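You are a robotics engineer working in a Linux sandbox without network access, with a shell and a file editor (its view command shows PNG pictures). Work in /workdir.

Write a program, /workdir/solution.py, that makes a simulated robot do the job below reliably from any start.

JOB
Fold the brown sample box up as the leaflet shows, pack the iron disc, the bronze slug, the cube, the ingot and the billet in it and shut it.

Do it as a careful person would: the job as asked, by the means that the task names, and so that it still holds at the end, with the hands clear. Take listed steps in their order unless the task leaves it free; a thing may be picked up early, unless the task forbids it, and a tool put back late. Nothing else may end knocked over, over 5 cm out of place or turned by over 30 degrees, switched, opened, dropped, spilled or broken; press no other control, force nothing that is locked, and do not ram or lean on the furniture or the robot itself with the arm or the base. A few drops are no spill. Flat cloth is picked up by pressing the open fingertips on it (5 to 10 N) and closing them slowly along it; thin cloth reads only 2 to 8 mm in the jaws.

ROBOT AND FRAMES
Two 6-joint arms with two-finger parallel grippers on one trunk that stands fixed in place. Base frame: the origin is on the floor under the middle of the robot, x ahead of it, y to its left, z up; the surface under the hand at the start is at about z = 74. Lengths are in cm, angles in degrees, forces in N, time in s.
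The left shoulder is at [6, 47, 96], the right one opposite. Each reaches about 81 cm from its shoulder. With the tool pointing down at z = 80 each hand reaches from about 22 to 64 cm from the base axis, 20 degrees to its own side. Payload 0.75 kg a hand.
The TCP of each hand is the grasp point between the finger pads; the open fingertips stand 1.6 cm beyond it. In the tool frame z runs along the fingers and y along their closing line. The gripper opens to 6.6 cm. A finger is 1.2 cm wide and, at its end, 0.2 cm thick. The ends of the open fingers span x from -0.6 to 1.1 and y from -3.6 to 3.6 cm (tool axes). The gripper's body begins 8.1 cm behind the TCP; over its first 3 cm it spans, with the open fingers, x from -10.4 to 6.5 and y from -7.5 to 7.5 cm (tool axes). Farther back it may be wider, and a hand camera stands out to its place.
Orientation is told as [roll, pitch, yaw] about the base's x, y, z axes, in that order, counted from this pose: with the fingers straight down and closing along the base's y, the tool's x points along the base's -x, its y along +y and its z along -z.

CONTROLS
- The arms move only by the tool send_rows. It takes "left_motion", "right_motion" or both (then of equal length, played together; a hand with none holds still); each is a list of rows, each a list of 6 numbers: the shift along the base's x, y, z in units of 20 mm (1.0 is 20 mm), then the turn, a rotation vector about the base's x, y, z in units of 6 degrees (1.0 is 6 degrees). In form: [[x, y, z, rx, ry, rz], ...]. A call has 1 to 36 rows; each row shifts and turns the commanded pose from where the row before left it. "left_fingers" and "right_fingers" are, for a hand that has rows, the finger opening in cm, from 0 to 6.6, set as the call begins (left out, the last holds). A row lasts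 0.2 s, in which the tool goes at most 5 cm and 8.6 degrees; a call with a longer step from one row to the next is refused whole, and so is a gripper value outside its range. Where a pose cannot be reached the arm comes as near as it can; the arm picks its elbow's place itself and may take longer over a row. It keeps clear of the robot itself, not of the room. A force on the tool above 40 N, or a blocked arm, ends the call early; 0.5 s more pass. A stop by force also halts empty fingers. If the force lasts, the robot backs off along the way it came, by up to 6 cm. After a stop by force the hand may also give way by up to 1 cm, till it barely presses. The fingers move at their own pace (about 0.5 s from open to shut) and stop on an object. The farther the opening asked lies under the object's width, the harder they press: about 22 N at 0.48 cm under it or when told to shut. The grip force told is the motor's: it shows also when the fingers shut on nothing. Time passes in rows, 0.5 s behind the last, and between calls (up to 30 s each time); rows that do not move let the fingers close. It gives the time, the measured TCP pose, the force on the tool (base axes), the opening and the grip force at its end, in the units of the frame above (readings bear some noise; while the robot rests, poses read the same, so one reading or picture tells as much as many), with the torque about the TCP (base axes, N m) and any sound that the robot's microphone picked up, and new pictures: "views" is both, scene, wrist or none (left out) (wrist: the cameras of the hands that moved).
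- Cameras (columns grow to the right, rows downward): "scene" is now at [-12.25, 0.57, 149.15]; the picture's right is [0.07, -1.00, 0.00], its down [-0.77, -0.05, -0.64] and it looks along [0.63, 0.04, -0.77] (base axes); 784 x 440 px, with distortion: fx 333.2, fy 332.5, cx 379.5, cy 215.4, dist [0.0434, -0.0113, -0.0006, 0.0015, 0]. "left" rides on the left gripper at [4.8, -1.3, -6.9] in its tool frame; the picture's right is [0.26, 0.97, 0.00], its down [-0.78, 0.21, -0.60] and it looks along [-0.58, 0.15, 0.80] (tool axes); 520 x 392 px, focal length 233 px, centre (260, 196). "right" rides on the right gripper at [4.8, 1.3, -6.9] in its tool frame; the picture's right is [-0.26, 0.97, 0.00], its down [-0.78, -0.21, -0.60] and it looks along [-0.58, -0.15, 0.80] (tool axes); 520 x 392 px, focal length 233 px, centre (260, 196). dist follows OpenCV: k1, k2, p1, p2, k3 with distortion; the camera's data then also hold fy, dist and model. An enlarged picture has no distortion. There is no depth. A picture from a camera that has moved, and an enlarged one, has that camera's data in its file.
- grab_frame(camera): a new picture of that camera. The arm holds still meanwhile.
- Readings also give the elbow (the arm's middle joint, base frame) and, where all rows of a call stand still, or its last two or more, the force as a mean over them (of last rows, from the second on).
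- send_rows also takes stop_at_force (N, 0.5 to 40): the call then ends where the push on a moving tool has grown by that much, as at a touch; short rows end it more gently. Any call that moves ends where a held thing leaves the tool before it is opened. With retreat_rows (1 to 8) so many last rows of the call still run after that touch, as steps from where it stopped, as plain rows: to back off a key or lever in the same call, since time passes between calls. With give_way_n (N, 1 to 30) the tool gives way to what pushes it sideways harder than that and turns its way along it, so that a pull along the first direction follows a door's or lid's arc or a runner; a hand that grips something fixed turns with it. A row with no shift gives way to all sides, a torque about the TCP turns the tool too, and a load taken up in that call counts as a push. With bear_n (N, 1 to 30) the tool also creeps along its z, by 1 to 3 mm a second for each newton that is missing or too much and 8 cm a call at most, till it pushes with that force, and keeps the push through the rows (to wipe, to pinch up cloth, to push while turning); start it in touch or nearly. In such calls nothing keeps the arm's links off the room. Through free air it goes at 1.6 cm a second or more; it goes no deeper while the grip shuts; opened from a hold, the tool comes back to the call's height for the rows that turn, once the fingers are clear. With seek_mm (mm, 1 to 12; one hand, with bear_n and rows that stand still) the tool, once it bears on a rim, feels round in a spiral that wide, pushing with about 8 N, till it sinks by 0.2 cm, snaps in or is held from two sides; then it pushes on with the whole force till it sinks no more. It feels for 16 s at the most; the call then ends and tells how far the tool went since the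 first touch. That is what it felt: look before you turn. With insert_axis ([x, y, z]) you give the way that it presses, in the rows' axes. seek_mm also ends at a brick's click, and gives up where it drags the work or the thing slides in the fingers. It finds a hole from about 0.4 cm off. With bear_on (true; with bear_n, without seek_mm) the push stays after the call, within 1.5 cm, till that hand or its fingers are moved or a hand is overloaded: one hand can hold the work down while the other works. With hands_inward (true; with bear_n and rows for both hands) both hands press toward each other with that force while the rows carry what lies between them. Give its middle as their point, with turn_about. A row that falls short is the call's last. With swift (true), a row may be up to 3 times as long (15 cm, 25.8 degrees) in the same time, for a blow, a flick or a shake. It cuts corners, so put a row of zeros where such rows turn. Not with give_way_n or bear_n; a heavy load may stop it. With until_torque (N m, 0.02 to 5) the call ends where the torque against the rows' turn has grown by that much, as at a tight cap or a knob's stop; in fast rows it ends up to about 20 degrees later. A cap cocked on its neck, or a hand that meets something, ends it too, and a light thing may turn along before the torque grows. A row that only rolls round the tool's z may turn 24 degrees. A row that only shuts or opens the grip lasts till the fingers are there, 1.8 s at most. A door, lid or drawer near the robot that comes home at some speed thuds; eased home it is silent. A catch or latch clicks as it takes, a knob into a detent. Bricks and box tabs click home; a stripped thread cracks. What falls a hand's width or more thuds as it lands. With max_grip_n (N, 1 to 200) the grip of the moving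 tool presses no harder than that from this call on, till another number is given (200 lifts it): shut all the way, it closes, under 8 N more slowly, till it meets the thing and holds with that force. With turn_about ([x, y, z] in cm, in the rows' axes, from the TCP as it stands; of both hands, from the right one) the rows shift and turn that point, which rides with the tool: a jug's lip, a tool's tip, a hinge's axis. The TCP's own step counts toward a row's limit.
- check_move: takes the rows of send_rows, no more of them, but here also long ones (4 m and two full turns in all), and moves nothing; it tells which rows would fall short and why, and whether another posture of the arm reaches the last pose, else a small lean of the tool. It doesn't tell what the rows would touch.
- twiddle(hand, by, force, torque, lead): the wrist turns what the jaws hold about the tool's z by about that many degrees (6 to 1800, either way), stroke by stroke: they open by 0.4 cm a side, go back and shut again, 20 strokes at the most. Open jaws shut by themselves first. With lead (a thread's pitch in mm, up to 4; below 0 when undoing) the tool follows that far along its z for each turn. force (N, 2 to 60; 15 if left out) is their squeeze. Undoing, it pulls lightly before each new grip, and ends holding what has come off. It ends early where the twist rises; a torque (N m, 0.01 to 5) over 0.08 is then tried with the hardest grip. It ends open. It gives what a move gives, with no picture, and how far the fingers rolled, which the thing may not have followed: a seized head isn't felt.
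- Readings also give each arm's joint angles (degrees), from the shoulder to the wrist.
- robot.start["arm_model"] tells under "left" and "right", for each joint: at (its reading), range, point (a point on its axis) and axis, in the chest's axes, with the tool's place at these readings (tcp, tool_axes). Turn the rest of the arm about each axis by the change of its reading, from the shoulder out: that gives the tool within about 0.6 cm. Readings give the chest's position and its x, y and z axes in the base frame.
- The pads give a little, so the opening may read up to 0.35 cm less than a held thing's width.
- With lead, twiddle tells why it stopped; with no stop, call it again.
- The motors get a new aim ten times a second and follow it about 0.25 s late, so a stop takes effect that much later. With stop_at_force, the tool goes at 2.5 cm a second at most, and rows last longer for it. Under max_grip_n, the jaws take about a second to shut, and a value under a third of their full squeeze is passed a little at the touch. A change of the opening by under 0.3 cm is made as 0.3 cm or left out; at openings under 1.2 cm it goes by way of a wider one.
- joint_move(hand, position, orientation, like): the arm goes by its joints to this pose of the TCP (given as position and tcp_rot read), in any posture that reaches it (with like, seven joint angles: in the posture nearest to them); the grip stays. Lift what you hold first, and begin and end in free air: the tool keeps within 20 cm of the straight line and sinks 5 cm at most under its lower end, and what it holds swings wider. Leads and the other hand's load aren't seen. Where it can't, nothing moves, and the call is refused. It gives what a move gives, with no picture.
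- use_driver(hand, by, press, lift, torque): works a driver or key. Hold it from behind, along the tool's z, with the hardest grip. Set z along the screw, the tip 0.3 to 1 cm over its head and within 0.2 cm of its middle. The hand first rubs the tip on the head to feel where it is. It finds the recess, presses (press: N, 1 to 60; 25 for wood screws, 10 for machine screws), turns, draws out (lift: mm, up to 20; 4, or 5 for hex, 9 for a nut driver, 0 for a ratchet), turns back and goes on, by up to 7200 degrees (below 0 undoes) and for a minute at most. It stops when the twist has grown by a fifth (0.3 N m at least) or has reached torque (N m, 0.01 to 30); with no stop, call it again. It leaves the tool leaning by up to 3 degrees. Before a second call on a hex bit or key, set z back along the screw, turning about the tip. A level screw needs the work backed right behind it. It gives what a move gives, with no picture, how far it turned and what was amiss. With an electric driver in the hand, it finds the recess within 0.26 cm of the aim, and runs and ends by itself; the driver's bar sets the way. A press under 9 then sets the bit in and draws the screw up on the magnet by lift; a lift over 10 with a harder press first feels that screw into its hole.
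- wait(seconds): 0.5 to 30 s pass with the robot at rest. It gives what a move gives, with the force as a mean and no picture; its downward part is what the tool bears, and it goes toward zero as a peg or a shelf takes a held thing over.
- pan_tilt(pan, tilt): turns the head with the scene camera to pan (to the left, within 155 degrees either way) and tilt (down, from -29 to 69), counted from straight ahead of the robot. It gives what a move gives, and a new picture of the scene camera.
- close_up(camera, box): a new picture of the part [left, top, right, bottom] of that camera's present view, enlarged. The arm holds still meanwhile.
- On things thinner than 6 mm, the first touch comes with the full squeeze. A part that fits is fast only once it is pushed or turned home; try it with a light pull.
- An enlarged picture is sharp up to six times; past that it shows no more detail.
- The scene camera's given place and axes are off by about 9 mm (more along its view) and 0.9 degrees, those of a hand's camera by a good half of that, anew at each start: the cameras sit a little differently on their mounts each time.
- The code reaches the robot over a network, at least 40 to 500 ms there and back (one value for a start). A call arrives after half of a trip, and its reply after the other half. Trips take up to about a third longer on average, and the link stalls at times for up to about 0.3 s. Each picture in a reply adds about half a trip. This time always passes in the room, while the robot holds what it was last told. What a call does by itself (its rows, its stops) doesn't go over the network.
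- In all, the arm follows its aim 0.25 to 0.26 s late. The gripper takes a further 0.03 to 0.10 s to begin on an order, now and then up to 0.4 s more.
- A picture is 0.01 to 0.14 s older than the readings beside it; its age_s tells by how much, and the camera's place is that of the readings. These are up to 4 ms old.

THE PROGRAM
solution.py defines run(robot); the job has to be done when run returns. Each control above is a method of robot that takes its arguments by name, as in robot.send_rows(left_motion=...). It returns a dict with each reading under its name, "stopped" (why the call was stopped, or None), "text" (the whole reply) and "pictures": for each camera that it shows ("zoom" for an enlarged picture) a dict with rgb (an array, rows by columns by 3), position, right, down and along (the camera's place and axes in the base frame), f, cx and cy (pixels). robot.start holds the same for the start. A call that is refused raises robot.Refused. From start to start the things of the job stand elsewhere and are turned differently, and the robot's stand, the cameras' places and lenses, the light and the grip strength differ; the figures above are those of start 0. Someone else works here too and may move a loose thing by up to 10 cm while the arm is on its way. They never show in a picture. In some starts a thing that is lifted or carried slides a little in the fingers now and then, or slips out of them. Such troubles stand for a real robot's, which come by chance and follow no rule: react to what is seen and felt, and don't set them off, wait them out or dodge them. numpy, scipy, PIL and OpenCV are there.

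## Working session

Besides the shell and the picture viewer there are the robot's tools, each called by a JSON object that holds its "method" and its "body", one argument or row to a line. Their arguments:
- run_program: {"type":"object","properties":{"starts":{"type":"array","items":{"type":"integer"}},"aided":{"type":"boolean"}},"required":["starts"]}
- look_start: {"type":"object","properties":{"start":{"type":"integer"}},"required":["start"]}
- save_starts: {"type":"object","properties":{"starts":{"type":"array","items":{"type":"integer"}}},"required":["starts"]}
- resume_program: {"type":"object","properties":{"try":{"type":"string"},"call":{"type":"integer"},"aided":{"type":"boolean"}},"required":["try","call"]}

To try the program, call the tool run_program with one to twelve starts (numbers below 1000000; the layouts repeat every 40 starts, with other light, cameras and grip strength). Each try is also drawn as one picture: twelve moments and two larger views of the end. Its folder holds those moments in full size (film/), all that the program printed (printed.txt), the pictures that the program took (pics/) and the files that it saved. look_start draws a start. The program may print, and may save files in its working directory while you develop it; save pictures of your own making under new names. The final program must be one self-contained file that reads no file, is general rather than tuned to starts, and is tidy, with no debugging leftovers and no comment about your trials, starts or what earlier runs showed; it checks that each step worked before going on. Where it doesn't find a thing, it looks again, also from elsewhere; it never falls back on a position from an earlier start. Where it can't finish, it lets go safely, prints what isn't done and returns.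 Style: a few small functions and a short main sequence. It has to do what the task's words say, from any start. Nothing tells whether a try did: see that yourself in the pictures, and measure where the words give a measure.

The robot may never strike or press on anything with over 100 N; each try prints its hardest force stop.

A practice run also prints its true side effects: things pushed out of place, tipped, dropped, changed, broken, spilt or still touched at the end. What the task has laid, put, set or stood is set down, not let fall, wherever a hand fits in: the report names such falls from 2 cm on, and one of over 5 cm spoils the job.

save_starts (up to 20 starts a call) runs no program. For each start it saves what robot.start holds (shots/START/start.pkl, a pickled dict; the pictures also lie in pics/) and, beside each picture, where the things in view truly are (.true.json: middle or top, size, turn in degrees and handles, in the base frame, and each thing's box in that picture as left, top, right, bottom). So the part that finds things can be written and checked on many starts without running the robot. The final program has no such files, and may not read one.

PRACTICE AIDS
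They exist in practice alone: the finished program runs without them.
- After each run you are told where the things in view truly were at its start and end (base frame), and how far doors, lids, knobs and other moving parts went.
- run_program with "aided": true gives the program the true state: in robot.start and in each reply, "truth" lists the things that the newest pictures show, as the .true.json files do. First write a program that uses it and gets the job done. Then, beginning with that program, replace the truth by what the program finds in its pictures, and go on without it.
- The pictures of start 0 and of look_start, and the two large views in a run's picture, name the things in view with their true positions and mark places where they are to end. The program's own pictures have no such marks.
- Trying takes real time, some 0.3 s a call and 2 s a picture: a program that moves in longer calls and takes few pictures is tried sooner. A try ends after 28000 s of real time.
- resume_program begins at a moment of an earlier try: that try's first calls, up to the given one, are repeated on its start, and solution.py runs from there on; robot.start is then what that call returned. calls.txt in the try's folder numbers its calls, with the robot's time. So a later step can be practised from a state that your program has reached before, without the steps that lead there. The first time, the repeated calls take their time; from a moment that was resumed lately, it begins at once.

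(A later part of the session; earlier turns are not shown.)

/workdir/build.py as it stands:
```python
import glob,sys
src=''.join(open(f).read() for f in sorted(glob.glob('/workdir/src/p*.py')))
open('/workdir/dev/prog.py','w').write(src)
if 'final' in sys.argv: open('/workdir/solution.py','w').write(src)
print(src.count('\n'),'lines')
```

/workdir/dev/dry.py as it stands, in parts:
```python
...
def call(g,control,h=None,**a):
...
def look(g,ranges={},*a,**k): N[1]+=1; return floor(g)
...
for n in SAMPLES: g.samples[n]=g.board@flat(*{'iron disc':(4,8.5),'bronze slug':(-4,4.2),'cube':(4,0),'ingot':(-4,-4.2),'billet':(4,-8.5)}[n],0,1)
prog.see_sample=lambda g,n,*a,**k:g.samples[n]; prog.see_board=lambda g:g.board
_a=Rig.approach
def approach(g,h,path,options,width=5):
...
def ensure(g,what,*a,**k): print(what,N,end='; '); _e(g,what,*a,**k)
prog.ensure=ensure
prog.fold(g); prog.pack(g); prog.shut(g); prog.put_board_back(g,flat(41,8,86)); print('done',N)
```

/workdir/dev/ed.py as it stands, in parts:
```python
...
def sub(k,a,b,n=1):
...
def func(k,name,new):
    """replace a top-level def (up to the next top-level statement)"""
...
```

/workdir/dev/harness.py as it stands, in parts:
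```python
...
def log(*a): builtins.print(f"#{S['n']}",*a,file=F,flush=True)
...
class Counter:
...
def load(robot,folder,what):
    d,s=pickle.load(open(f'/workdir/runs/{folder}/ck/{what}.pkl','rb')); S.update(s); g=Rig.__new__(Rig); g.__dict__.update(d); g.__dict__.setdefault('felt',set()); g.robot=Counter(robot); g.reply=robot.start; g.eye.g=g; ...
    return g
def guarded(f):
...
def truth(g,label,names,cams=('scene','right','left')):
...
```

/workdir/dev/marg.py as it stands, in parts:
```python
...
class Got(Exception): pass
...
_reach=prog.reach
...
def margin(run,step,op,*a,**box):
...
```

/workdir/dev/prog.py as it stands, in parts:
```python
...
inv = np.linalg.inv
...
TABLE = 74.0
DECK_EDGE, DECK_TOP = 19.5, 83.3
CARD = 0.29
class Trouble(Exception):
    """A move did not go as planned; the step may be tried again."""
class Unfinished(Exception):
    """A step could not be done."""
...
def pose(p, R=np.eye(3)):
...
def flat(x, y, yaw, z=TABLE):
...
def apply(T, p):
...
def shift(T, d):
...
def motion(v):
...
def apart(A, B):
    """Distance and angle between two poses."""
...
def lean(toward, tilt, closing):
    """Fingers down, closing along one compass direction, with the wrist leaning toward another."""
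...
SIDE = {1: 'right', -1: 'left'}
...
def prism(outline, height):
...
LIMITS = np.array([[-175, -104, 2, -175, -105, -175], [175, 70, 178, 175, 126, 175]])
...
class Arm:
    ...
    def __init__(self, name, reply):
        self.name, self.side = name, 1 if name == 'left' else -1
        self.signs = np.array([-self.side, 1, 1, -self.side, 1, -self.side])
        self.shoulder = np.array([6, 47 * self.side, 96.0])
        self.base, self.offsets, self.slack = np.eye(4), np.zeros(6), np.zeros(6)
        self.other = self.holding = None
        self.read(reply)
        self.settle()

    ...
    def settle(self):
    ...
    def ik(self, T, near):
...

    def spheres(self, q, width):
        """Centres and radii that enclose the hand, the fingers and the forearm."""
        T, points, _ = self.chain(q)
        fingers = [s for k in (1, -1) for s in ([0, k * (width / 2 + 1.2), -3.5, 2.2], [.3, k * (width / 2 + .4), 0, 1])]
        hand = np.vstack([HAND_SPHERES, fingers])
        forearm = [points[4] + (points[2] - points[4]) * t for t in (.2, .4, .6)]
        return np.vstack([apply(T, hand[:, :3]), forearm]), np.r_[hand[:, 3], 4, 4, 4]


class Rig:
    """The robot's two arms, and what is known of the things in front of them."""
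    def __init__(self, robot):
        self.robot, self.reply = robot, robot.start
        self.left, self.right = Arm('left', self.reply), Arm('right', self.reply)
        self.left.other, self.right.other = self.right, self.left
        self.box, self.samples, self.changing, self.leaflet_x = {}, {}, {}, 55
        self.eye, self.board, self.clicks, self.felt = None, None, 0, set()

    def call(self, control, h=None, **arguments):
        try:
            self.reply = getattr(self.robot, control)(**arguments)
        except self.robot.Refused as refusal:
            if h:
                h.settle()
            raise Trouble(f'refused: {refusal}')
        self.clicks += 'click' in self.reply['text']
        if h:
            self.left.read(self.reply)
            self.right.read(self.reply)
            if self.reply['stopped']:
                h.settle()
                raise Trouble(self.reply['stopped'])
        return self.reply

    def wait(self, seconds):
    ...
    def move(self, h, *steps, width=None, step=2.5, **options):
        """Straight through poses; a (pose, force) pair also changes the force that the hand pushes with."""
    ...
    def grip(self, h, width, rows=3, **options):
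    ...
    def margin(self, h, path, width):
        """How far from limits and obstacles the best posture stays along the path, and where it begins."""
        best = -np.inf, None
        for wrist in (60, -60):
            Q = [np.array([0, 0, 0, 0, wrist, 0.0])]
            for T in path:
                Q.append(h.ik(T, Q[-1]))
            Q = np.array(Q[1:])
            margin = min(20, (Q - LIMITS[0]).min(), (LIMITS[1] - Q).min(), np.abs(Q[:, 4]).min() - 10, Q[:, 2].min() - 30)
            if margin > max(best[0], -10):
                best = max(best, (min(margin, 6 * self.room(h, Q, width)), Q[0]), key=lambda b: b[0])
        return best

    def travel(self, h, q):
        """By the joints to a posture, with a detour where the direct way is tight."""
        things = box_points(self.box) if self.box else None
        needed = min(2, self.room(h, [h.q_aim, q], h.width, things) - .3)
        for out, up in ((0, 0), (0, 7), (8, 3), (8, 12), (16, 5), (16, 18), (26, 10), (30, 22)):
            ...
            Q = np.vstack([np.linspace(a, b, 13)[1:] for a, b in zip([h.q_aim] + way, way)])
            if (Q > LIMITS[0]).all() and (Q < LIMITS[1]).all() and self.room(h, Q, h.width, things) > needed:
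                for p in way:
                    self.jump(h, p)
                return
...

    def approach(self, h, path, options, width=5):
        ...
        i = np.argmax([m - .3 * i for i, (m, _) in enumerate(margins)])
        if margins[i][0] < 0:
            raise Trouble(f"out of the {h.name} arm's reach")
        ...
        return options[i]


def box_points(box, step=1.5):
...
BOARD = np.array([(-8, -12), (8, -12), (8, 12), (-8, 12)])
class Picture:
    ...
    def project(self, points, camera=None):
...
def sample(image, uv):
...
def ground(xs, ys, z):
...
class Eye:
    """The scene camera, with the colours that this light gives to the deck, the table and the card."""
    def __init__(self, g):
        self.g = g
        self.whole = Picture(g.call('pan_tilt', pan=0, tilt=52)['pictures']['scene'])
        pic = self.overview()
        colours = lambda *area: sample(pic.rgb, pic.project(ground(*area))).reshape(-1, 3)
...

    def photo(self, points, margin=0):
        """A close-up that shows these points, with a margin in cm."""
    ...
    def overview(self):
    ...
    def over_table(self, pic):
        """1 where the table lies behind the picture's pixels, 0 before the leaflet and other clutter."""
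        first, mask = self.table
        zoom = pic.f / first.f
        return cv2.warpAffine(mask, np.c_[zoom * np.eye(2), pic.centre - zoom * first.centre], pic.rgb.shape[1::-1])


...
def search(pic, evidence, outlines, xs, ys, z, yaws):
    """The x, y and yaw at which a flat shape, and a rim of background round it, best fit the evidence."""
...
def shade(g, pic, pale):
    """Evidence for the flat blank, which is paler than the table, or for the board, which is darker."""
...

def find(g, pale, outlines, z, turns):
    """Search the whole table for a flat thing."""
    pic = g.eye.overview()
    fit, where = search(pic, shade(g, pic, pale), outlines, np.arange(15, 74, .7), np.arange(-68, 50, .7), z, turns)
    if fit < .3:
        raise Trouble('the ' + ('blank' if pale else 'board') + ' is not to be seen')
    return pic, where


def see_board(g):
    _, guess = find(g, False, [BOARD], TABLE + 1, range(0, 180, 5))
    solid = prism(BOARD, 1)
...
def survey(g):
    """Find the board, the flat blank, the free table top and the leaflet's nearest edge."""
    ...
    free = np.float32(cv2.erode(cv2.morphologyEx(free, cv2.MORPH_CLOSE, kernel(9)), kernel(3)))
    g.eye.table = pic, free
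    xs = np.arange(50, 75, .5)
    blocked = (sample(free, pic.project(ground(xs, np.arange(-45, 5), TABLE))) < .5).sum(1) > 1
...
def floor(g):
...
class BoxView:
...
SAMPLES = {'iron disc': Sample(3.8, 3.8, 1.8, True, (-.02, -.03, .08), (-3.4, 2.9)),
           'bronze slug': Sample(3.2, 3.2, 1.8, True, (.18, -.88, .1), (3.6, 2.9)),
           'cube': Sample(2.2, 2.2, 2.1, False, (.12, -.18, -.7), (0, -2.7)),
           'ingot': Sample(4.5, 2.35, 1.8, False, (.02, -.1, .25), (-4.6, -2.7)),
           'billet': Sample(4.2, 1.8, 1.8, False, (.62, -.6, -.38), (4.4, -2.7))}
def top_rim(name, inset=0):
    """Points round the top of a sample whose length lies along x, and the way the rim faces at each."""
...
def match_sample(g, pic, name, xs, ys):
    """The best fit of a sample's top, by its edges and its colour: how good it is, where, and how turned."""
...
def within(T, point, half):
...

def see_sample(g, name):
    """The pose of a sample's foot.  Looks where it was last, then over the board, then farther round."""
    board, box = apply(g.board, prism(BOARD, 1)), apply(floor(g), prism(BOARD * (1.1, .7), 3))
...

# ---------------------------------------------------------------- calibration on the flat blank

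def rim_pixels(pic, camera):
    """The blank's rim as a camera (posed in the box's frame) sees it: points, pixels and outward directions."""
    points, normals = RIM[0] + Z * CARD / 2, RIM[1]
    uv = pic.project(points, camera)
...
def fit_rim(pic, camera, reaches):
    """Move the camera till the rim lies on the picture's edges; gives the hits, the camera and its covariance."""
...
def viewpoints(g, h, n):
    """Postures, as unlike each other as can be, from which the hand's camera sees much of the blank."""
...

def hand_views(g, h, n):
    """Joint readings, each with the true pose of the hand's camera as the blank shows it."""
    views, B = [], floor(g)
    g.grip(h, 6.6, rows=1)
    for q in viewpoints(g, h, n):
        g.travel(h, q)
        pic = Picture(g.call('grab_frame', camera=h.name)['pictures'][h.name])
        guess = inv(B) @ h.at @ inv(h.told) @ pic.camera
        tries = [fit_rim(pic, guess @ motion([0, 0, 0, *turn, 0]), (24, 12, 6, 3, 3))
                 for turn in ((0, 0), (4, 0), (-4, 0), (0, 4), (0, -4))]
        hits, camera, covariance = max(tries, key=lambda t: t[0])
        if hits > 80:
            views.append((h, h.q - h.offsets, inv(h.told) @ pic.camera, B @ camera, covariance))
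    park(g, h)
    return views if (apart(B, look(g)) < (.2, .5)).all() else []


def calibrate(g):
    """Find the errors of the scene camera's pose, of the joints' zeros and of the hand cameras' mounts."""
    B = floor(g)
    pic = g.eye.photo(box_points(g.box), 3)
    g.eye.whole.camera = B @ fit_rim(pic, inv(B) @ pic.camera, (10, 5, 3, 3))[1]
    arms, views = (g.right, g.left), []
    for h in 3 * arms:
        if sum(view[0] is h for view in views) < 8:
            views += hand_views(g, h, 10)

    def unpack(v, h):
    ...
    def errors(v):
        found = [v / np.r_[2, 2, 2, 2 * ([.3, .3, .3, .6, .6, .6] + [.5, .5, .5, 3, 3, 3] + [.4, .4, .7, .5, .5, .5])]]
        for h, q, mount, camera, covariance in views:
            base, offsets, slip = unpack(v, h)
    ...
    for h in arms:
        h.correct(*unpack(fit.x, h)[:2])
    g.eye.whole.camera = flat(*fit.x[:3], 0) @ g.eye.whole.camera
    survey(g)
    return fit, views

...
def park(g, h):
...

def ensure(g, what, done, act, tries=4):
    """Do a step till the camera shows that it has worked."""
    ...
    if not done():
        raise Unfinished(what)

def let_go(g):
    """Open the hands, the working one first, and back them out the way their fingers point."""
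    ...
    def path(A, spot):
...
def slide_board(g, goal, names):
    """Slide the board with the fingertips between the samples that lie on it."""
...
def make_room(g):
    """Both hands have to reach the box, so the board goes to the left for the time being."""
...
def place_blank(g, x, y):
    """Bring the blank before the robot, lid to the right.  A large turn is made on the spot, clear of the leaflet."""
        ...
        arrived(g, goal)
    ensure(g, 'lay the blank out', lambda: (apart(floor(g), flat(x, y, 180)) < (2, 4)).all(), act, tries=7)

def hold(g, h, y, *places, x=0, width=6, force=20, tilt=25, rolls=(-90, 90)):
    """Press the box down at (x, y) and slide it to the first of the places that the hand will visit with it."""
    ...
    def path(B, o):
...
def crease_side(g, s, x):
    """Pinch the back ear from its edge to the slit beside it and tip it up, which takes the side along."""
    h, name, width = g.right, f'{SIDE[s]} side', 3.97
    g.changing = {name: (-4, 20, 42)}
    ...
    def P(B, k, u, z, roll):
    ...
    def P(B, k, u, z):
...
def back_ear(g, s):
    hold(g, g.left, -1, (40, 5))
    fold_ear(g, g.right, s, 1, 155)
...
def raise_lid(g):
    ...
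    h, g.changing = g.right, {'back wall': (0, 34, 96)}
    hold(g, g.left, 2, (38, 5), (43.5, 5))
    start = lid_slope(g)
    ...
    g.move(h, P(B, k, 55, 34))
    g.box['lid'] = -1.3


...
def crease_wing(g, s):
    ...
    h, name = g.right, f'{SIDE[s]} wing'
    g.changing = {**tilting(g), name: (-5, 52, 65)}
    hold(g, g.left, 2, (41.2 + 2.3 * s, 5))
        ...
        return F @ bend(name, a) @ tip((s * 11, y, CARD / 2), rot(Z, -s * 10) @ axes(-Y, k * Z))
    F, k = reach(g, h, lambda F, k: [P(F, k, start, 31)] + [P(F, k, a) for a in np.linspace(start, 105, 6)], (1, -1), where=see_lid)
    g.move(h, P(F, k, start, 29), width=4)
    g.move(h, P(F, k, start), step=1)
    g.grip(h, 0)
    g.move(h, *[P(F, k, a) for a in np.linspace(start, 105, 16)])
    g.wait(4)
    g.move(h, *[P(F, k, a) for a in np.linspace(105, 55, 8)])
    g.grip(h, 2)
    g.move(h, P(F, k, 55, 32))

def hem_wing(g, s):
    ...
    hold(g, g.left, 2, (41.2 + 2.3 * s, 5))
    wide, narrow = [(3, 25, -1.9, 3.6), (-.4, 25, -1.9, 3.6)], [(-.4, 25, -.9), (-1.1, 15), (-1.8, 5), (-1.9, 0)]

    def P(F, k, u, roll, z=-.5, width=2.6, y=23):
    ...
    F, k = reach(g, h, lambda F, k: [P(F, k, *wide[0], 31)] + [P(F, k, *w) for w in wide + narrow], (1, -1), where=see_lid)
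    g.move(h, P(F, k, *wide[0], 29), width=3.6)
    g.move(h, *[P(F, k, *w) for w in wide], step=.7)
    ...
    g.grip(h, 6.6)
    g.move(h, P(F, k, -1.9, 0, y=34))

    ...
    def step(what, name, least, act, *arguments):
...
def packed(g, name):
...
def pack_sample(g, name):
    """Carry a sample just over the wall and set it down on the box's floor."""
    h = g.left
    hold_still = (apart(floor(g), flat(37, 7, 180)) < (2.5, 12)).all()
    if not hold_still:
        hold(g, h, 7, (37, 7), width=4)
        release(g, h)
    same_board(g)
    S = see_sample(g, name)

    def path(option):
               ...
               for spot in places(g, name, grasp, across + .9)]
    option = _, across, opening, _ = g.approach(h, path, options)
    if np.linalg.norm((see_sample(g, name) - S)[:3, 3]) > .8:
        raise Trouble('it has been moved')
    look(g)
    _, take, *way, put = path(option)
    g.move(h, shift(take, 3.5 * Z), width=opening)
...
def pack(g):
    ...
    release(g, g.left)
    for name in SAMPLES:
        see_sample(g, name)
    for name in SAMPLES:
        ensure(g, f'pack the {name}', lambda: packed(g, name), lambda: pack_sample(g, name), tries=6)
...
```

```bash
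cd /workdir && for s in 16 7; do echo "== $s"; python3 dev/lg.py 097 $s 380 450 -a | awk '/STEP fold the (right|left) wing/{p=1} /STEP crease|RETRY/{p=0} p{print}' | grep -v margins | cut -c1-110; done 2>&1 | head -120; ls runs/097_start16/pics | wc -l
```

```text
== 16
397 STEP fold the right wing t=810
398 look 43.4 5.3 180.1 d[-0.03 0.23 0.13] bw 34/35 mis 0.4
400 look 43.4 5.4 180.2 d[-0.04 0.25 0.15] bw 34/35 mis 0.5
401 r hem_wing e [0.2 -0. -0.1] F [-3. -1. 2.] w 3.58 at [31.4 -21.9 86. ]
402 r hem_wing e [-0.4 0.1 -0.1] F [-8. -3. 3.] w 3.62 at [34.2 -16.8 82.8]
403 r hem_wing e [-0.5 0.1 -0.3] F [-9. -2. 3.] w 2.64 at [36.4 -16.2 83.4]
404 r grip e [-0.3 0.1 -0.3] F [-6. -2. 2.] w 0.44 at [36.5 -16.2 83.4]
406 r grip e [0. 0. -0.3] F [-3. -1. 1.] w 6.56 at [36.9 -16.3 83.4]
407 r hem_wing e [-0.1 -0.1 -0.2] F [3. 2. -2.] w 6.56 at [36.8 -25.7 89.4]
409 look 43.4 5.4 180.7 d[-0.02 0.21 0.74] bw 31/33 rw 106/? mis 0.0
425 STEP fold the left wing t=880
426 look 39.2 5.1 180.7 d[-0.04 0.24 0.74] bw 29/29 mis 0.1
428 look 39.2 5.1 180.7 d[-0.05 0.24 0.74] bw 29/29 mis 0.1
429 r hem_wing e [0.1 0.1 -0.1] F [-4. -1. 1.] w 3.58 at [52.5 -23. 83.9]
430 r hem_wing e [0.4 -0. -0. ] F [8. 1. -3.] w 3.6 at [49.3 -17.8 81.3]
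431 r hem_wing e [0.9 -0.5 0.4] F [10. -2. -2.] w 2.6 at [47.6 -17.7 82.8]
432 r grip e [1. -0.5 0.5] F [10. -2. -2.] w 0.0 at [47.7 -17.8 82.9]
434 r grip e [0.7 -0.3 0.5] F [7. 0. -2.] w 6.56 at [47.4 -17.5 82.9]
435 r hem_wing e [-0.1 -0.1 0.1] F [4. 1. -2.] w 6.58 at [46.7 -27.1 87.5]
437 look 38.5 4.7 175.1 d[-0.08 0.21 0.15] bw 37/37 lw 56/? mis 0.1
== 7
408 STEP fold the right wing t=746
409 look 43.1 5.2 180.6 d[0.33 -0.25 -0.43] bw 33/34 mis 0.1
411 look 43.1 5.3 180.7 d[0.32 -0.25 -0.35] bw 33/34 mis 0.1
412 r hem_wing e [0. -0. 0.] F [-3. -2. 2.] w 3.59 at [31.2 -22.3 85.8]
413 r hem_wing e [-0.4 0.1 -0.1] F [-8. -3. 4.] w 3.62 at [34.2 -17.1 82.6]
414 r hem_wing e [-0.4 0.2 -0.2] F [-5. -2. 2.] w 2.64 at [36.4 -16.5 83.3]
415 r grip e [-0.3 0.1 -0.2] F [-7. -4. 3.] w 0.44 at [36.5 -16.6 83.2]
417 r grip e [-0.3 0.1 -0.2] F [-1. -1. 0.] w 6.58 at [36.5 -16.5 83.2]
418 r hem_wing e [0.1 0.1 -0. ] F [4. 1. -2.] w 6.58 at [37. -26. 89.2]
420 look 43.2 5.3 181.1 d[0.37 -0.28 0.11] bw 32/33 rw 107/? mis 0.3
436 STEP fold the left wing t=808
437 look 39.2 4.9 180.9 d[0.31 -0.3 -0.14] bw 31/30 mis 0.1
439 look 39.2 4.9 180.8 d[0.31 -0.3 -0.15] bw 31/30 mis 0.1
440 r hem_wing e [0.1 -0. -0. ] F [-5. -1. 2.] w 3.59 at [52.6 -23. 84.7]
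441 r hem_wing e [0.3 -0.1 -0.1] F [8. 2. -4.] w 3.6 at [49.3 -17.9 81.7]
442 r hem_wing e [1. -0.4 0.3] F [11. -0. -2.] w 2.6 at [47.8 -17.6 83.2]
443 r grip e [0.8 -0.5 0.2] F [10. -2. 1.] w 0.0 at [47.6 -17.7 83.1]
445 r grip e [0.4 -0.2 0.3] F [4. 0. -1.] w 6.56 at [47.2 -17.4 83.2]
446 r hem_wing e [-0. 0.1 -0.1] F [6. 0. -2.] w 6.56 at [46.9 -26.7 88.2]
448 look 38.8 4.6 177.3 d[0.37 -0.3 0.31] bw 32/33 lw 80/? mis 0.2
440
```

```bash
cd /workdir && grep -h SHORT runs/09[4-7]_start*/log.txt | cut -c1-150; cat dev/marg.py | head -40; for s in 9 12 14 11; do echo "== $s"; python3 dev/lg.py 097 $s 120 185 -a | awk '/STEP crease the right side/{p=1} /STEP raise the right/{p=0} p{print}' | grep "crease_side\|rs \|RETRY\|look" | awk '/crease_side/{n++; if(n>5)next} /RETRY/{n=0} /look/{l=$0; if($0!~/rs /)next} /crease_side/&&n==1{print l} !(/crease_side/&&n<3){print}' | cut -c1-110; done
```

```text
#536 SHORT ["left hand out of reach, approached as far as the arm can: row 1 (row 1: the arm can't take that pose from this posture; short by 0.0 cm a
#330 SHORT ['left hand out of reach, approached as far as the arm can: row 5 (row 5: joint 2 at its end (1 is at the shoulder); short by 0.6 cm and 0.
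#510 SHORT ['left hand out of reach, approached as far as the arm can: row 10 (row 10: joint 6 at its end (1 is at the shoulder); short by 0.5 cm and 
"""margins of an operation for given box states; the holding hand is placed as hold() would"""
import sys,pickle,os,copy; sys.path.insert(0,'/workdir/dev'); os.chdir('/tmp')
import prog
from prog import *
np.set_printoptions(precision=0,suppress=True,linewidth=200)
class Got(Exception): pass
def call(g,control,h=None,**a):
    if h:
        h.q,h.at=h.q_aim,h.aim; w=a.get(h.name+'_fingers')
        if w is not None: h.width=w
    g.reply={'text':''}; return g.reply
Rig.call=call
prog.look=lambda g,ranges={}:floor(g)
_hold=prog.hold
def hold(g,h,y,*places,**k): _hold(g,h,y,**k)
prog.hold=hold
_reach=prog.reach
def reach(g,h,path,options,width=5,where=None):
    B=(where or prog.look)(g)
    if sys._getframe(1).f_code.co_name=='hold': return _reach(g,h,path,options,width,prog.look)
    raise Got(max(g.margin(h,path(B,o),width)[0] for o in options))
prog.reach=reach
def margin(run,step,op,*a,**box):
    d,_=pickle.load(open(f'/workdir/runs/{run}/ck/{step}.pkl','rb')); g=Rig.__new__(Rig); g.__dict__.update(d)
    g.box.update(yaw=180); g.box.update({k.replace('_',' '):v for k,v in box.items()})
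    for h in (g.left,g.right):
        h.holding=None; h.q=h.q_aim=g.margin(h,[pose([26,44*h.side,106],axes(-Z,Y))],5)[1]; h.at=h.aim=h.fk(h.q)
    try: getattr(prog,op)(g,*a)
    except Got as e: return e.args[0]
    except Trouble: return -99
== 9
142 look 44.0 -6.7 179.8 d[-0.13 -0.22 -0.23] mis 0.6
145 r crease_side e [-0.2 0.1 0.1] F [-7. -4. 5.] w 4.07 at [32.9 -15.9 75.8]
146 r crease_side e [-0.3 -0.1 0.2] F [-3. -1. 16.] w 3.96 at [33.1 -16.1 75.8]
147 r crease_side e [0.5 -0.3 0.2] F [4. -2. 18.] w 0.0 at [33.6 -16.3 75.8]
155 look 43.3 -7.0 179.9 d[-0.14 -0.22 -0.1 ] rs -1/? mis 0.6
155 RETRY crease the right side
169 look 44.0 -6.8 179.6 d[-0.06 -0.3 -0.39] mis 0.5
172 r crease_side e [-0.3 0.1 0. ] F [-6. -4. 5.] w 4.03 at [32.8 -16. 75.8]
173 r crease_side e [-0.4 -0.1 -0. ] F [-1. -0. 11.] w 4.03 at [33. -16.1 75.6]
174 r crease_side e [-0. -0.1 -0. ] F [2. 1. 17.] w 3.85 at [33. -16.2 75.5]
183 look 44.7 -6.8 179.1 d[-0.08 -0.21 0.08] rs 21/? mis 0.6
== 12
142 look 43.8 -6.8 179.1 d[0.21 0.02 0.12] mis 0.5
145 r crease_side e [-0.1 0.1 0.1] F [-4. -3. 2.] w 3.96 at [32.7 -15.9 75.8]
146 r crease_side e [-0.3 -0. 0.3] F [-4. -1. 14.] w 3.93 at [32.9 -16. 75.8]
147 r crease_side e [0.4 -0.2 0.3] F [4. -1. 20.] w 0.0 at [33.4 -16.2 75.9]
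155 look 43.1 -7.0 178.8 d[0.19 0.04 -0.17] rs -1/? mis 0.6
155 RETRY crease the right side
169 look 44.3 -6.8 179.7 d[0.26 -0. -0.27] mis 0.5
172 r crease_side e [-0.2 0.1 0.1] F [-5. -3. 6.] w 4.03 at [33.2 -16. 75.8]
173 r crease_side e [-0.4 -0.1 0. ] F [-4. -1. 12.] w 3.96 at [33.4 -16.3 75.6]
174 r crease_side e [-0. -0.1 -0. ] F [0. -2. 17.] w 3.86 at [33.4 -16.2 75.6]
183 look 45.4 -6.7 179.5 d[0.25 -0.02 0.48] rs 20/? mis 0.6
== 14
153 look 44.0 -6.6 179.6 d[-0.57 -0.23 -0.39] mis 0.7
156 r crease_side e [-0.2 0. -0. ] F [-5. -4. 3.] w 4.03 at [32.9 -15.9 75.8]
157 r crease_side e [-0.4 -0.1 0.2] F [-4. -2. 15.] w 3.96 at [33.1 -16.1 75.8]
158 r crease_side e [0.3 -0.3 0.2] F [2. -2. 20.] w 0.0 at [33.5 -16.2 75.8]
166 look 43.4 -6.6 179.4 d[-0.52 -0.22 -0.61] rs -1/? mis 0.6
166 RETRY crease the right side
180 look 44.3 -6.8 179.3 d[-0.54 -0.21 -0.67] mis 0.8
183 r crease_side e [-0.4 0.1 -0. ] F [-9. -5. 6.] w 4.09 at [32.9 -15.9 75.7]
184 r crease_side e [-0.4 -0.1 -0.1] F [-3. -0. 10.] w 4.03 at [33. -16.2 75.5]
185 r crease_side e [-0.1 -0.1 -0.1] F [1. -1. 16.] w 3.83 at [33. -16.2 75.5]
== 11
167 look 43.9 -6.7 179.0 d[0.33 -0.21 -0.02] mis 0.4
170 r crease_side e [-0.2 0.1 0.1] F [-6. -3. 5.] w 4.03 at [32.7 -15.7 75.8]
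171 r crease_side e [-0.4 -0. 0. ] F [-2. -1. 11.] w 4.0 at [32.9 -15.9 75.6]
172 r crease_side e [-0. -0. 0.] F [1. -1. 16.] w 3.83 at [33. -15.9 75.6]
181 look 45.0 -6.7 178.9 d[0.34 -0.12 -0.06] rs 21/? mis 0.4
```

```bash
cd /workdir && python3 - <<'E'
import glob,re
R=[]
for d in sorted(glob.glob('/workdir/runs/09[4-7]_start*')):
    st=[]
    for l in open(d+'/log.txt'):
        if 'STEP' in l: step=l.split('STEP ')[1].split(' t=')[0]
        if 'STEP' in l or 'RETRY' in l: st=[]
        m=re.search(r'send r crease_side e \[(.*?)\] F \[(.*?)\] w (\S+) at \[(.*?)\]',l)
        if m:
            st.append((float(m[3]),float(m[4].split()[2]),float(m[1].split()[2])))
            if len(st)==5: R.append((step[11],st[4][0]>3.5,st[1][0],st[2][0],st[3][0],st[3][2],st[2][2]))
import numpy as np
for side in 'lr':
    print(side,' '.join('%s%.2f/%.1f'%('' if r[1] else 'X',np.mean(r[2:5]),r[5]) for r in sorted(R,key=lambda r:np.mean(r[2:5])) if r[0]==side))
E
```

```text
l 3.98/0.1 3.99/0.1 3.99/0.0 3.99/0.1 3.99/0.1 3.99/0.0 3.99/0.2 3.99/0.1 3.99/0.2 3.99/0.2 3.99/0.0 3.99/0.2 3.99/0.0 3.99/0.0 3.99/0.1 3.99/0.1 3.99/0.1 3.99/0.1 3.99/-0.0 3.99/0.0 3.99/0.0 3.99/-0.0 4.00/0.0 4.00/-0.0 4.00/0.1 4.00/-0.0 4.00/-0.0 4.00/0.1
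r X3.95/0.3 X3.98/0.2 3.99/-0.0 3.99/0.0 X3.99/0.2 4.00/0.0 4.00/0.0 4.00/0.1 4.00/0.0 4.00/0.0 4.00/0.0 4.01/0.1 4.01/0.1 4.01/0.0 4.01/0.1 X4.01/0.2 4.01/0.1 4.01/0.0 4.02/0.2 4.02/0.2 4.02/0.2 4.02/0.1 4.02/0.1 4.02/0.1 4.02/-0.0 4.02/0.1 4.02/0.1 4.03/0.1 4.04/-0.1
```

```bash
cd /workdir && cat > /tmp/m2.py <<'E'
import sys; sys.path.insert(0,'/workdir/dev')
from marg import *
import marg
def parts(g,h,path,width):
    m,q=g.margin(h,path,width)
    if q is None: return m,''
    Q=[q]
    for T in path: Q.append(h.ik(T,Q[-1]))
    Q=np.array(Q[1:])
    C,r=map(np.concatenate,zip(*[h.spheres(q,width) for q in Q])); D,s=h.other.spheres(h.other.q,h.other.width); x,y,z=C.T
    gaps=[(np.linalg.norm(C[:, None] - D, axis=2) - s).min(1),np.hypot(np.maximum(x - DECK_EDGE, 0), np.maximum(z - DECK_TOP, 0)) - 2,np.where(r > 2.3, z - TABLE, 99),np.maximum(.85 * (g.leaflet_x - x) + .5 * (z - TABLE) + 1, y - 10)]
    c=dict(zip(('arm','deck','table','leaf'),[6*(v-r).min() for v in gaps])); c.update(lo=(Q-LIMITS[0]).min(),hi=(LIMITS[1]-Q).min(),sing=np.abs(Q[:,4]).min()-10,elbow=Q[:,2].min()-30)
    return m,' '.join('%s%.0f'%kv for kv in sorted(c.items(),key=lambda kv:kv[1])[:3])
def reach(g,h,path,options,width=5,where=None):
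    B=(where or prog.look)(g)
    if sys._getframe(1).f_code.co_name=='hold': return marg._reach(g,h,path,options,width,prog.look)
    raise Got('%.0f [%s]'%max(parts(g,h,path(B,o),width) for o in options))
prog.reach=reach
for run in ('097_start10','097_start12','097_start16'):
    print(run)
    for x,y in ((40,5),(41.5,5),(43,5),(41.5,3)): print('  back ear',x,y,[margin(run,'fold the right back ear in','back_ear',s,x=x,y=y) for s in (1,-1)])
    for x in (44,45,46): print('  crease',x,margin(run,'crease the right side','crease_side',1,x,x=x,y=-7))
for run in ('097_start12','097_start16','097_start9'):
    for x,y in ((38,5),(36,5),(40,5),(38,7),(38,3)): print('  lid',x,y,margin(run,'raise the back wall','raise_lid',x=x,y=y))
E
python3 /tmp/m2.py
```

```text
097_start10
  back ear 40 5 ['-1 [deck-1 arm1 sing10]', '9 [arm9 hi13 table25]']
  back ear 41.5 5 ['1 [arm1 deck7 sing11]', '9 [arm9 hi10 elbow21]']
  back ear 43 5 ['3 [sing3 arm7 deck9]', '6 [hi6 arm9 elbow13]']
  back ear 41.5 3 ['1 [arm1 deck7 sing11]', '9 [arm9 hi12 leaf23]']
  crease 44 5 [deck5 table7 hi15]
  crease 45 7 [table7 deck11 hi14]
  crease 46 7 [table7 hi11 deck17]
097_start12
  back ear 40 5 ['-2 [deck-2 arm1 sing10]', '9 [arm9 hi13 table25]']
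  back ear 41.5 5 ['1 [arm1 deck7 sing11]', '9 [arm9 hi10 elbow21]']
  back ear 43 5 ['3 [sing3 arm7 deck9]', '6 [hi6 arm9 elbow13]']
  back ear 41.5 3 ['1 [arm1 deck7 sing11]', '9 [arm9 hi12 table25]']
  crease 44 5 [deck5 table7 hi14]
  crease 45 7 [table7 deck11 hi14]
  crease 46 7 [table7 hi12 deck17]
097_start16
  back ear 40 5 ['-2 [deck-2 arm1 sing10]', '9 [arm9 hi13 table25]']
  back ear 41.5 5 ['1 [arm1 deck7 sing12]', '9 [arm9 hi10 elbow21]']
  back ear 43 5 ['3 [sing3 arm7 deck9]', '6 [hi6 arm9 elbow13]']
  back ear 41.5 3 ['1 [arm1 deck7 sing12]', '9 [arm9 hi12 leaf23]']
  crease 44 5 [deck5 table7 hi14]
  crease 45 7 [table7 deck11 hi13]
  crease 46 7 [table7 hi12 deck17]
  lid 38 5 5 [elbow5 arm13 table15]
  lid 36 5 13 [elbow13 arm13 table15]
  lid 40 5 -6 [lo-6 elbow-3 arm13]
  lid 38 7 -inf []
  lid 38 3 13 [arm13 table15 elbow16]
  lid 38 5 6 [elbow6 arm13 table14]
  lid 36 5 13 [arm13 table14 elbow14]
  lid 40 5 -6 [lo-6 elbow-1 arm13]
  lid 38 7 -8 [elbow-8 lo-6 arm13]
  lid 38 3 13 [arm13 table14 elbow17]
  lid 38 5 8 [elbow8 arm13 table14]
  lid 36 5 13 [arm13 table14 elbow15]
  lid 40 5 -4 [elbow-4 arm13 table14]
  lid 38 7 -6 [lo-6 elbow-5 arm13]
  lid 38 3 13 [arm13 table14 elbow18]
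```

```bash
cd /workdir && python3 - <<'E'
import sys; sys.path.insert(0,'dev')
from ed import *
# --- arms
sub(2,"""            if self.reply['stopped']:
                h.settle()
                raise Trouble(self.reply['stopped'])""","""            if self.reply['stopped'] or 'out of reach' in self.reply['text']:
                h.settle()
                raise Trouble(self.reply['stopped'] or f'the {h.name} arm fell short')""")
sub(2,"""    def spheres(self, q, width):""","""    def leeway(self, Q):
        return min((Q - self.offsets - LIMITS[0]).min(), (LIMITS[1] - Q + self.offsets).min())

    def spheres(self, q, width):""")
sub(2,"""min(20, (Q - LIMITS[0]).min(), (LIMITS[1] - Q).min(), np.abs(Q[:, 4]).min() - 10, Q[:, 2].min() - 30)""","""min(20, h.leeway(Q), np.abs(Q[:, 4]).min() - 10, Q[:, 2].min() - 30)""")
sub(2,"""if (Q > LIMITS[0]).all() and (Q < LIMITS[1]).all() and self.room""","""if h.leeway(Q) > -1 and self.room""")
sub(2,"if margins[i][0] < 0:","if margins[i][0] < -5:")
sub(2,"        self.other = self.holding = None\n","        self.other = self.holding = self.mount = self.gain = None\n")
sub(2,"self.eye, self.board, self.clicks, self.felt = None, None, 0, set()","self.eye, self.board, self.board_home, self.clicks, self.felt = None, None, None, 0, set()")
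# --- eye
sub(3,"""        self.g = g
        self.whole = Picture(g.call('pan_tilt', pan=0, tilt=52)['pictures']['scene'])
""","""        self.g, self.error, self.table = g, np.eye(4), None
        self.turn(0)
""")
sub(3,"""    def photo(self, points, margin=0):""","""    def turn(self, pan):
        self.whole = Picture(self.g.call('pan_tilt', pan=pan, tilt=52)['pictures']['scene'])
        self.whole.camera = self.whole.camera @ self.error

    def correct(self, camera):
        self.error, self.whole.camera = self.error @ inv(self.whole.camera) @ camera, camera

    def photo(self, points, margin=0):""")
sub(3,"""        first, mask = self.table
        zoom = pic.f / first.f
        return cv2.warpAffine(mask, np.c_[zoom * np.eye(2), pic.centre - zoom * first.centre], pic.rgb.shape[1::-1])""",
"""        first, mask = self.table
        points = ground([35, 45], [0, 10], TABLE).reshape(-1, 3)
        warp = cv2.getPerspectiveTransform(np.float32(first.project(points)), np.float32(pic.project(points)))
        return cv2.warpPerspective(mask, warp, pic.rgb.shape[1::-1])""")
func(3,'find','''
def find(g, pale, outlines, z, turns):
    """Search the whole table for a flat thing, if need be with the head turned aside."""
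    for pan in (20, -20, 0):
        pic, xs, ys = g.eye.overview(), np.arange(15, 74, .7), np.arange(-68, 50, .7)
        fit, where = search(pic, shade(g, pic, pale), outlines, xs, ys, z, turns)
        if fit > .3:
            return pic, where
        g.eye.turn(pan)
    raise Trouble('the ' + ('blank' if pale else 'board') + ' is not to be seen')
''')
sub(3,"    g.eye.table = pic, free\n","    g.eye.table = pic, free\n")
func(3,'see_sample','''
def spot_sample(g, name, pic, points, margin):
    """Whether the picture shows the sample round these points; notes the pose of its foot."""
    xs, ys = (np.arange(v.min() - margin, v.max() + margin, .1) for v in points.T[:2])
    fit, x, y, yaw = match_sample(g, pic, name, xs, ys)
    if fit > .45:
        top = np.array([x, y, TABLE + 1 + SAMPLES[name].height])
        ray = (top - pic.camera[:3, 3]) / (pic.camera[2, 3] - top[2])
        drop = 0 if within(g.board, top, BOARD[2]) else 1 - CARD * within(floor(g), top + ray, (9, 8))
        g.samples[name] = flat(*(top + drop * ray)[:2], yaw, TABLE + 1 - drop)
    return fit > .45


def hand_photo(g, h):
    """A picture of a hand's camera, in the scene camera's colours."""
    pic = Picture(g.call('grab_frame', camera=h.name)['pictures'][h.name], h.at @ h.mount)
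    pic.rgb *= h.gain
    return pic


def see_sample(g, name):
    """Look for a sample where it was last, on the board, in the box, farther round, and then from above."""
    board, box = apply(g.board, prism(BOARD, 1)), apply(floor(g), prism(BOARD * (1.1, .7), 3))
    areas = [(board, 2), (box, 2), (board, 13), (box, 13)]
    if name in g.samples:
        areas.insert(0, (apply(g.samples[name], top_rim(name)[0]), 4))
    if any(spot_sample(g, name, g.eye.photo(points, margin + 2), points, margin) for points, margin in areas):
        return g.samples[name]
    g.grip(g.left, 6.6, rows=1)
    for place in np.linspace(floor(g)[:3, 3] + 2 * Y, g.board[:3, 3], 3):
        g.approach(g.left, lambda T: [T], [pose(place + 22 * Z, lean(90, 0, closing)) for closing in (90, 0, 180)])
        if spot_sample(g, name, hand_photo(g, g.left), place[None], 14):
            return g.samples[name]
    raise Trouble(f'the {name} is not to be seen')


def still_there(g, h, name):
    """Whether the scene camera or the hand over it shows that the sample lies where it lay."""
    S = g.samples[name]
    points = apply(S, top_rim(name)[0])
    if not spot_sample(g, name, g.eye.photo(points, 6), points, 4):
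        seen = spot_sample(g, name, hand_photo(g, h), points, 4)
        return seen and apart(S, g.samples[name])[0] < 1.2
    return apart(S, g.samples[name])[0] < 1.2
''')
# --- calibration
func(4,'hand_views','''
def hand_views(g, h, n):
    """Joint readings, each with the pose of the hand's camera as the blank shows it and its colour beside the scene's."""
    views, B = [], floor(g)
    scene, card = g.eye.photo(box_points(g.box)), box_points(g.box)[None]
    g.grip(h, 6.6, rows=1)
    for q in viewpoints(g, h, n):
        g.travel(h, q)
        pic = Picture(g.call('grab_frame', camera=h.name)['pictures'][h.name])
        mount = inv(h.told) @ pic.camera
        tries = [fit_rim(pic, inv(B) @ h.at @ mount @ motion([0, 0, 0, *turn, 0]), (24, 12, 6, 3, 3))
                 for turn in ((0, 0), (4, 0), (-4, 0), (0, 4), (0, -4))]
        hits, camera, covariance = max(tries, key=lambda t: t[0])
        if hits > 80:
            own, seen = sample(pic.rgb, pic.project(card, B @ camera))[0], sample(scene.rgb, scene.project(card))[0]
            gain = np.median(seen[own[:, 0] > 40] / own[own[:, 0] > 40], 0)
            views.append(View(h, h.q - h.offsets, mount, B @ camera, covariance, gain))
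    park(g, h)
    return views if (apart(B, look(g)) < (.2, .5)).all() else []
''')
sub(4,"""# ---------------------------------------------------------------- calibration on the flat blank
""","""# ---------------------------------------------------------------- calibration on the flat blank

View = namedtuple('View', 'arm q mount camera covariance gain')

""")
sub(4,"""    g.eye.whole.camera = B @ fit_rim(pic, inv(B) @ pic.camera, (10, 5, 3, 3))[1]
    arms, views = (g.right, g.left), []
    for h in 3 * arms:
        if sum(view[0] is h for view in views) < 8:
            views += hand_views(g, h, 10)
""","""    g.eye.correct(B @ fit_rim(pic, inv(B) @ pic.camera, (10, 5, 3, 3))[1])
    arms, views = (g.right, g.left), []
    for h in arms:
        ensure(g, f'calibrate the {h.name} arm', lambda: sum(view.arm is h for view in views) >= 8,
               lambda: views.extend(hand_views(g, h, 10)))
""")
sub(4,"for h, q, mount, camera, covariance in views:","for h, q, mount, camera, covariance, _ in views:")
sub(4,"""        h.correct(*unpack(fit.x, h)[:2])
    g.eye.whole.camera = flat(*fit.x[:3], 0) @ g.eye.whole.camera
    survey(g)
    return fit, views""","""        base, offsets, slip = unpack(fit.x, h)
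        own = [view for view in views if view.arm is h]
        h.correct(base, offsets)
        h.mount, h.gain = own[0].mount @ slip, np.median([view.gain for view in own], 0)
    g.eye.correct(flat(*fit.x[:3], 0) @ g.eye.whole.camera)""")
sub(5,"def ensure(g, what, done, act, tries=4):","def ensure(g, what, done, act, tries=6):")
sub(5,"act, tries=7)","act, tries=8)")
# --- folding
sub(6,"h, name, width = g.right, f'{SIDE[s]} side', 3.97","h, name, width = g.right, f'{SIDE[s]} side', 4 + .03 * s")
sub(6,"hold(g, g.left, -1, (40, 5))","hold(g, g.left, -2.5, (41 + s, 5), (42, 5))")
sub(6,"hold(g, g.left, 2, (38, 5), (43.5, 5))","hold(g, g.left, 2, (37.5, 4), (43.5, 5))")
sub(6,"np.linspace(start, 105, 6)], (1, -1), where=see_lid)\n    g.move(h, P(F, k, start, 29), width=4)","np.linspace(start, 110, 6)], (1, -1), where=see_lid)\n    g.move(h, P(F, k, start, 29), width=4)")
sub(6,"""np.linspace(start, 105, 16)])
    g.wait(4)
    g.move(h, *[P(F, k, a) for a in np.linspace(105, 55, 8)])
    g.grip(h, 2)
    g.move(h, P(F, k, 55, 32))""","""np.linspace(start, 110, 16)])
    g.wait(5)
    g.move(h, *[P(F, k, a) for a in np.linspace(110, 70, 8)])
    g.grip(h, 2.4)
    g.move(h, P(F, k, 70, 32))""")
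sub(6,"name: (-5, 52, 65)}","name: (-5, 58, 72)}")
sub(6,"    g.box['lid'] = -1.3\n","    g.box['lid'] = -1.3\n")
sub(6,"""    wide, narrow = [(3, 25, -1.9, 3.6), (-.4, 25, -1.9, 3.6)], [(-.4, 25, -.9), (-1.1, 15), (-1.8, 5), (-1.9, 0)]
""","""    wide, narrow = [(3, 25, -1.9, 4), (-1.2, 25, -1.9, 4)], [(-1.2, 20, -.8), (-1.4, 12), (-1.9, 4), (-2, 0)]
""")
sub(6,"g.move(h, P(F, k, *wide[0], 29), width=3.6)","g.move(h, P(F, k, *wide[0], 29), width=4)")
sub(6,"g.move(h, P(F, k, -1.9, 0, y=34))","g.move(h, P(F, k, -2, 0, y=34))")
# --- packing and main
sub(7,"""    hold_still = (apart(floor(g), flat(37, 7, 180)) < (2.5, 12)).all()
    if not hold_still:
""","""    if (apart(floor(g), flat(37, 7, 180)) > (2.5, 12)).any():
""")
sub(7,"    S = see_sample(g, name)\n","    see_sample(g, name)\n")
sub(7,"""    option = _, across, opening, _ = g.approach(h, path, options)
    if np.linalg.norm((see_sample(g, name) - S)[:3, 3]) > .8:
        raise Trouble('it has been moved')
    look(g)
""","""    options = [option for option in options if apart(g.samples[name], floor(g) @ option[3])[1] < 150]
    option = _, across, opening, _ = g.approach(h, path, options)
    S = g.samples[name]
    if not still_there(g, h, name):
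        raise Trouble('it has been moved')
    g.samples[name] = shift(S, (g.samples[name] - S)[:3, 3])
    look(g)
""")
sub(7,"""    for name in SAMPLES:
        ensure(g, f'pack the {name}', lambda: packed(g, name), lambda: pack_sample(g, name), tries=6)
""","""    for name in SAMPLES:
        ensure(g, f'pack the {name}', lambda: packed(g, name), lambda: pack_sample(g, name), tries=8)
""")
func(7,'put_board_back','''
def put_board_back(g):
    """Slide the board to where it lay, stopping short of the box if that is in the way."""
    home = g.board_home
    overlap = box_points(g.box)[:, 1].max() + 1.5 - apply(home, prism(BOARD, 1))[:, 1].min()
    ensure(g, 'put the board back', lambda: (apart(g.board, home) < (3.5, 15)).all(),
           lambda: slide_board(g, shift(home, np.clip(overlap, 0, 2.5) * Y), []))
''')
func(7,'run','''
def get_ready(g):
    for h in (g.left, g.right):
        park(g, h)
    g.eye = Eye(g)
    survey(g)
    calibrate(g)
    survey(g)
    g.board_home = g.board
    make_room(g)
    place_blank(g, 38, -7)


def run(robot):
    g = Rig(robot)
    to_do = [get_ready, fold, pack, shut, put_board_back]
    try:
        while to_do:
            to_do[0](g)
            to_do.pop(0)
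    except (Trouble, Unfinished) as problem:
        let_go(g)
        print(f'Stopped: {problem}.  Not done:', ', '.join(step.__name__.replace('_', ' ') for step in to_do))
''')
sub(5,"raise Unfinished(what)","raise Unfinished(f'could not {what}')")
E
python3 build.py; cat dev/dry.py
```

```text
1529 lines
"""kinematic dry run of the steps after calibration, with looks that report what is expected"""
import sys,pickle,os,time; sys.path.insert(0,'/workdir/dev'); os.chdir('/tmp')
import prog
from prog import *
np.set_printoptions(precision=1,suppress=True,linewidth=200)
d,_=pickle.load(open(f'/workdir/runs/{sys.argv[1]}/ck/crease the left side.pkl','rb'))
g=Rig.__new__(Rig); g.__dict__.update(d); N=[0,0]
def call(g,control,h=None,**a):
    N[0]+=1
    g.clicks+=1
    if h:
        h.q,h.at=h.q_aim,h.aim; w=a.get(h.name+'_fingers')
        if w is not None: h.width=w if w>0 else {'crease_side':3.95,'pack_sample':4.}.get(sys._getframe(2).f_code.co_name if sys._getframe(2).f_code.co_name!='grip' else sys._getframe(3).f_code.co_name,.3)
        if control=='send_rows':
            rows=np.array(a[h.name+'_motion']); assert len(rows)<=36 and np.linalg.norm(rows[:,:3],axis=1).max()<2.5 and np.linalg.norm(rows[:,3:],axis=1).max()<8.6/6
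    g.reply={'text':'heard: click','stopped':None,h.name+'_ft_force':[0,0,0]} if h else {'text':''}
    return g.reply
Rig.call=call
def look(g,ranges={},*a,**k): N[1]+=1; return floor(g)
def after(name,effect):
    f=getattr(prog,name)
    def w(g,*a,**k): f(g,*a,**k); effect(g,*a)
    setattr(prog,name,w)
after('crease_side',lambda g,s,x:g.box.update({SIDE[s]+' side':20}))
after('raise_side',lambda g,s,x:g.box.update({SIDE[s]+' side':83}))
after('fold_ear',lambda g,h,s,end,top:g.box.update({SIDE[s]+(' front ear' if end<0 else ' back ear'):75 if end<0 else 95}))
after('crease_wall',lambda g,h,end,p:g.box.update({'front wall' if end<0 else 'back wall':17}))
after('roll_over',lambda g:g.box.update({'front wall':90}))
after('crease_wing',lambda g,s:g.box.update({SIDE[s]+' wing':52}))
after('shut_lid',lambda g:g.box.update({'back wall':87,'lid':94}))
after('raise_lid',lambda g:g.box.update({'back wall':34}))
after('hem_wing',lambda g,s:g.box.update({SIDE[s]+' wing':101}))
after('crease_flap',lambda g:g.box.update({'flap':54}))
after('shove',lambda g,y:g.box.update(x=37.5,y=y))
if 0:after('pack_sample',lambda g,n:g.samples.update({n:floor(g)@flat(*SAMPLES[n].place,0,CARD)}))
g.clicks=0; g.felt=set()
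prog.look=look; prog.reach.__defaults__=tuple(look if callable(v) else v for v in prog.reach.__defaults__)
for n in SAMPLES: g.samples[n]=g.board@flat(*{'iron disc':(4,8.5),'bronze slug':(-4,4.2),'cube':(4,0),'ingot':(-4,-4.2),'billet':(4,-8.5)}[n],0,1)
prog.see_sample=lambda g,n,*a,**k:g.samples[n]; prog.see_board=lambda g:g.board
_a=Rig.approach
def approach(g,h,path,options,width=5):
    if len(options)>1:
        m=max(g.margin(h,path(o),width)[0] for o in options)
        if m<8: print('   margin',round(m,1),h.name,sys._getframe(2).f_code.co_name)
    return _a(g,h,path,options,width)
Rig.approach=approach
_e=prog.ensure
def ensure(g,what,*a,**k): print(what,N,end='; '); _e(g,what,*a,**k)
prog.ensure=ensure
prog.fold(g); prog.pack(g); prog.shut(g); prog.put_board_back(g,flat(41,8,86)); print('done',N)
```

```bash
cd /workdir && python3 - <<'E'
import sys; sys.path.insert(0,'dev')
from ed import *
sub('dev/dry.py',"prog.put_board_back(g,flat(41,8,86))","g.board_home=flat(41,8,86); prog.put_board_back(g)")
sub('dev/dry.py',"prog.see_board=lambda g:g.board","prog.see_board=lambda g:g.board; prog.still_there=lambda *a:True")
sub('dev/harness.py',"g.__dict__.setdefault('felt',set());","g.__dict__.setdefault('felt',set()); g.eye.__dict__.setdefault('error',np.eye(4));")
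open('dev/harness.py','a').write('''
_match=prog.match_sample
def match_sample(g,pic,name,xs,ys):
    r=_match(g,pic,name,xs,ys); t=S['tr'].get(name); log('  match',name,'hand' if pic.f<240 else 'scene','%.2f'%r[0],(np.array(r[1:3])-t['centre'][:2]).round(1) if t else ''); return r
prog.match_sample=match_sample
def probe():
    """extra pictures for practice runs"""
    _still=prog.still_there
    def still_there(g,h,name):
        S0=g.samples[name]; pic=hand_photo(g,h); prog.spot_sample(g,name,pic,apply(S0,top_rim(name)[0]),4); g.samples[name]=S0
        pickle.dump((g.reply['pictures'][h.name],pic.camera,h.gain,name,S0),open('looks/hand%04d.pkl'%S['n'],'wb'))
        return _still(g,h,name)
    prog.still_there=still_there
    _move=Rig.move
    def move(g,h,*a,**k):
        _move(g,h,*a,**k); f=sys._getframe(1)
        if f.f_code.co_name=='grip': f=f.f_back
        if f.f_code.co_name=='hem_wing': truth(g,'hem',[f.f_locals['name'],'back wall'],('right',)); log('   yaw',S['tr']['box']['yaw'] if 'box' in S['fresh'] else '')
    Rig.move=move
''')
E
timeout 500 python3 dev/dry.py 093_start18 | tail -8; cat > solution.py <<'E'
import sys; sys.path.insert(0,'/workdir/dev')
from harness import *
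import prog
def run(robot):
    S['tries']=5; probe()
    guarded(lambda: prog.run(Counter(robot)))
E
cat > /tmp/cal.py <<'E'
# replay the recorded pictures of a run's beginning through get_ready, as a check for crashes
import sys,pickle; sys.path.insert(0,'/workdir/dev')
import prog
from prog import *
d,_=pickle.load(open('/workdir/runs/097_start19/ck/pack the bronze slug.pkl','rb')); g=Rig.__new__(Rig); g.__dict__.update(d)
L=pickle.load(open(sorted(__import__('glob').glob('/workdir/runs/097_start19/looks/*.pkl'))[-1],'rb')); pic=Picture(L['pic'],L['camera'])
first,mask=g.eye.table; zoom=pic.f/first.f
old=cv2.warpAffine(mask, np.c_[zoom * np.eye(2), pic.centre - zoom * first.centre], pic.rgb.shape[1::-1])
print(np.abs(old-g.eye.over_table(pic)).mean(),old.mean())
E
python3 /tmp/cal.py; python3 -m pyflakes dev/prog.py 2>&1 | head
```

```text
crease the left side [0, 0];    margin 7.1 right crease_side
raise the left side [14, 3]; crease the right side [27, 9];    margin 7.0 right crease_side
raise the right side [46, 13]; fold the left front ear in [57, 18]; fold the right front ear in [71, 24]; crease the front wall [79, 28]; roll the front wall over [100, 33];    margin 5.7 left roll_over
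fold the left back ear in [129, 38];    margin 7.2 right fold_ear
fold the right back ear in [140, 44]; crease the back wall [148, 48];    margin 6.1 left crease_wall
raise the back wall [176, 56]; crease the right wing [191, 62]; fold the right wing [203, 66]; crease the left wing [212, 69]; fold the left wing [224, 73]; fold the flap [233, 76]; pack the iron disc [255, 83]; pack the bronze slug [265, 86]; pack the cube [275, 89]; pack the ingot [285, 92]; pack the billet [295, 95]; push the box aside [305, 98]; shut the lid [312, 101]; put the board back [321, 105]; done [329, 106]
0.0 1.0
python3.13: No module named pyflakes
```

```bash
cd /workdir && cp solution.py dev/sol_full.py && cat > solution.py <<'E'
import sys; sys.path.insert(0,'/workdir/dev')
from harness import *
import prog
def run(robot):
    S['stop']='slide the board aside'
    guarded(lambda: prog.run(Counter(robot)))
    g=S['g']; log(g.left.gain,g.right.gain)
    def t():
        g.eye.turn(20); prog.see_board(g); prog.look(g); g.eye.turn(0); prog.see_board(g); prog.look(g)
        for n in SAMPLES: prog.see_sample(g,n)
        for z in (22,11):
            g.approach(g.left,lambda T:[T],[pose(g.board[:3,3]+z*Z,lean(90,0,c)) for c in (90,0,180)])
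            pic=hand_photo(g,g.left)
            for n in SAMPLES: prog.spot_sample(g,n,pic,g.board[None,:3,3],14)
    guarded(t)
E
```

```text
(no output)
```

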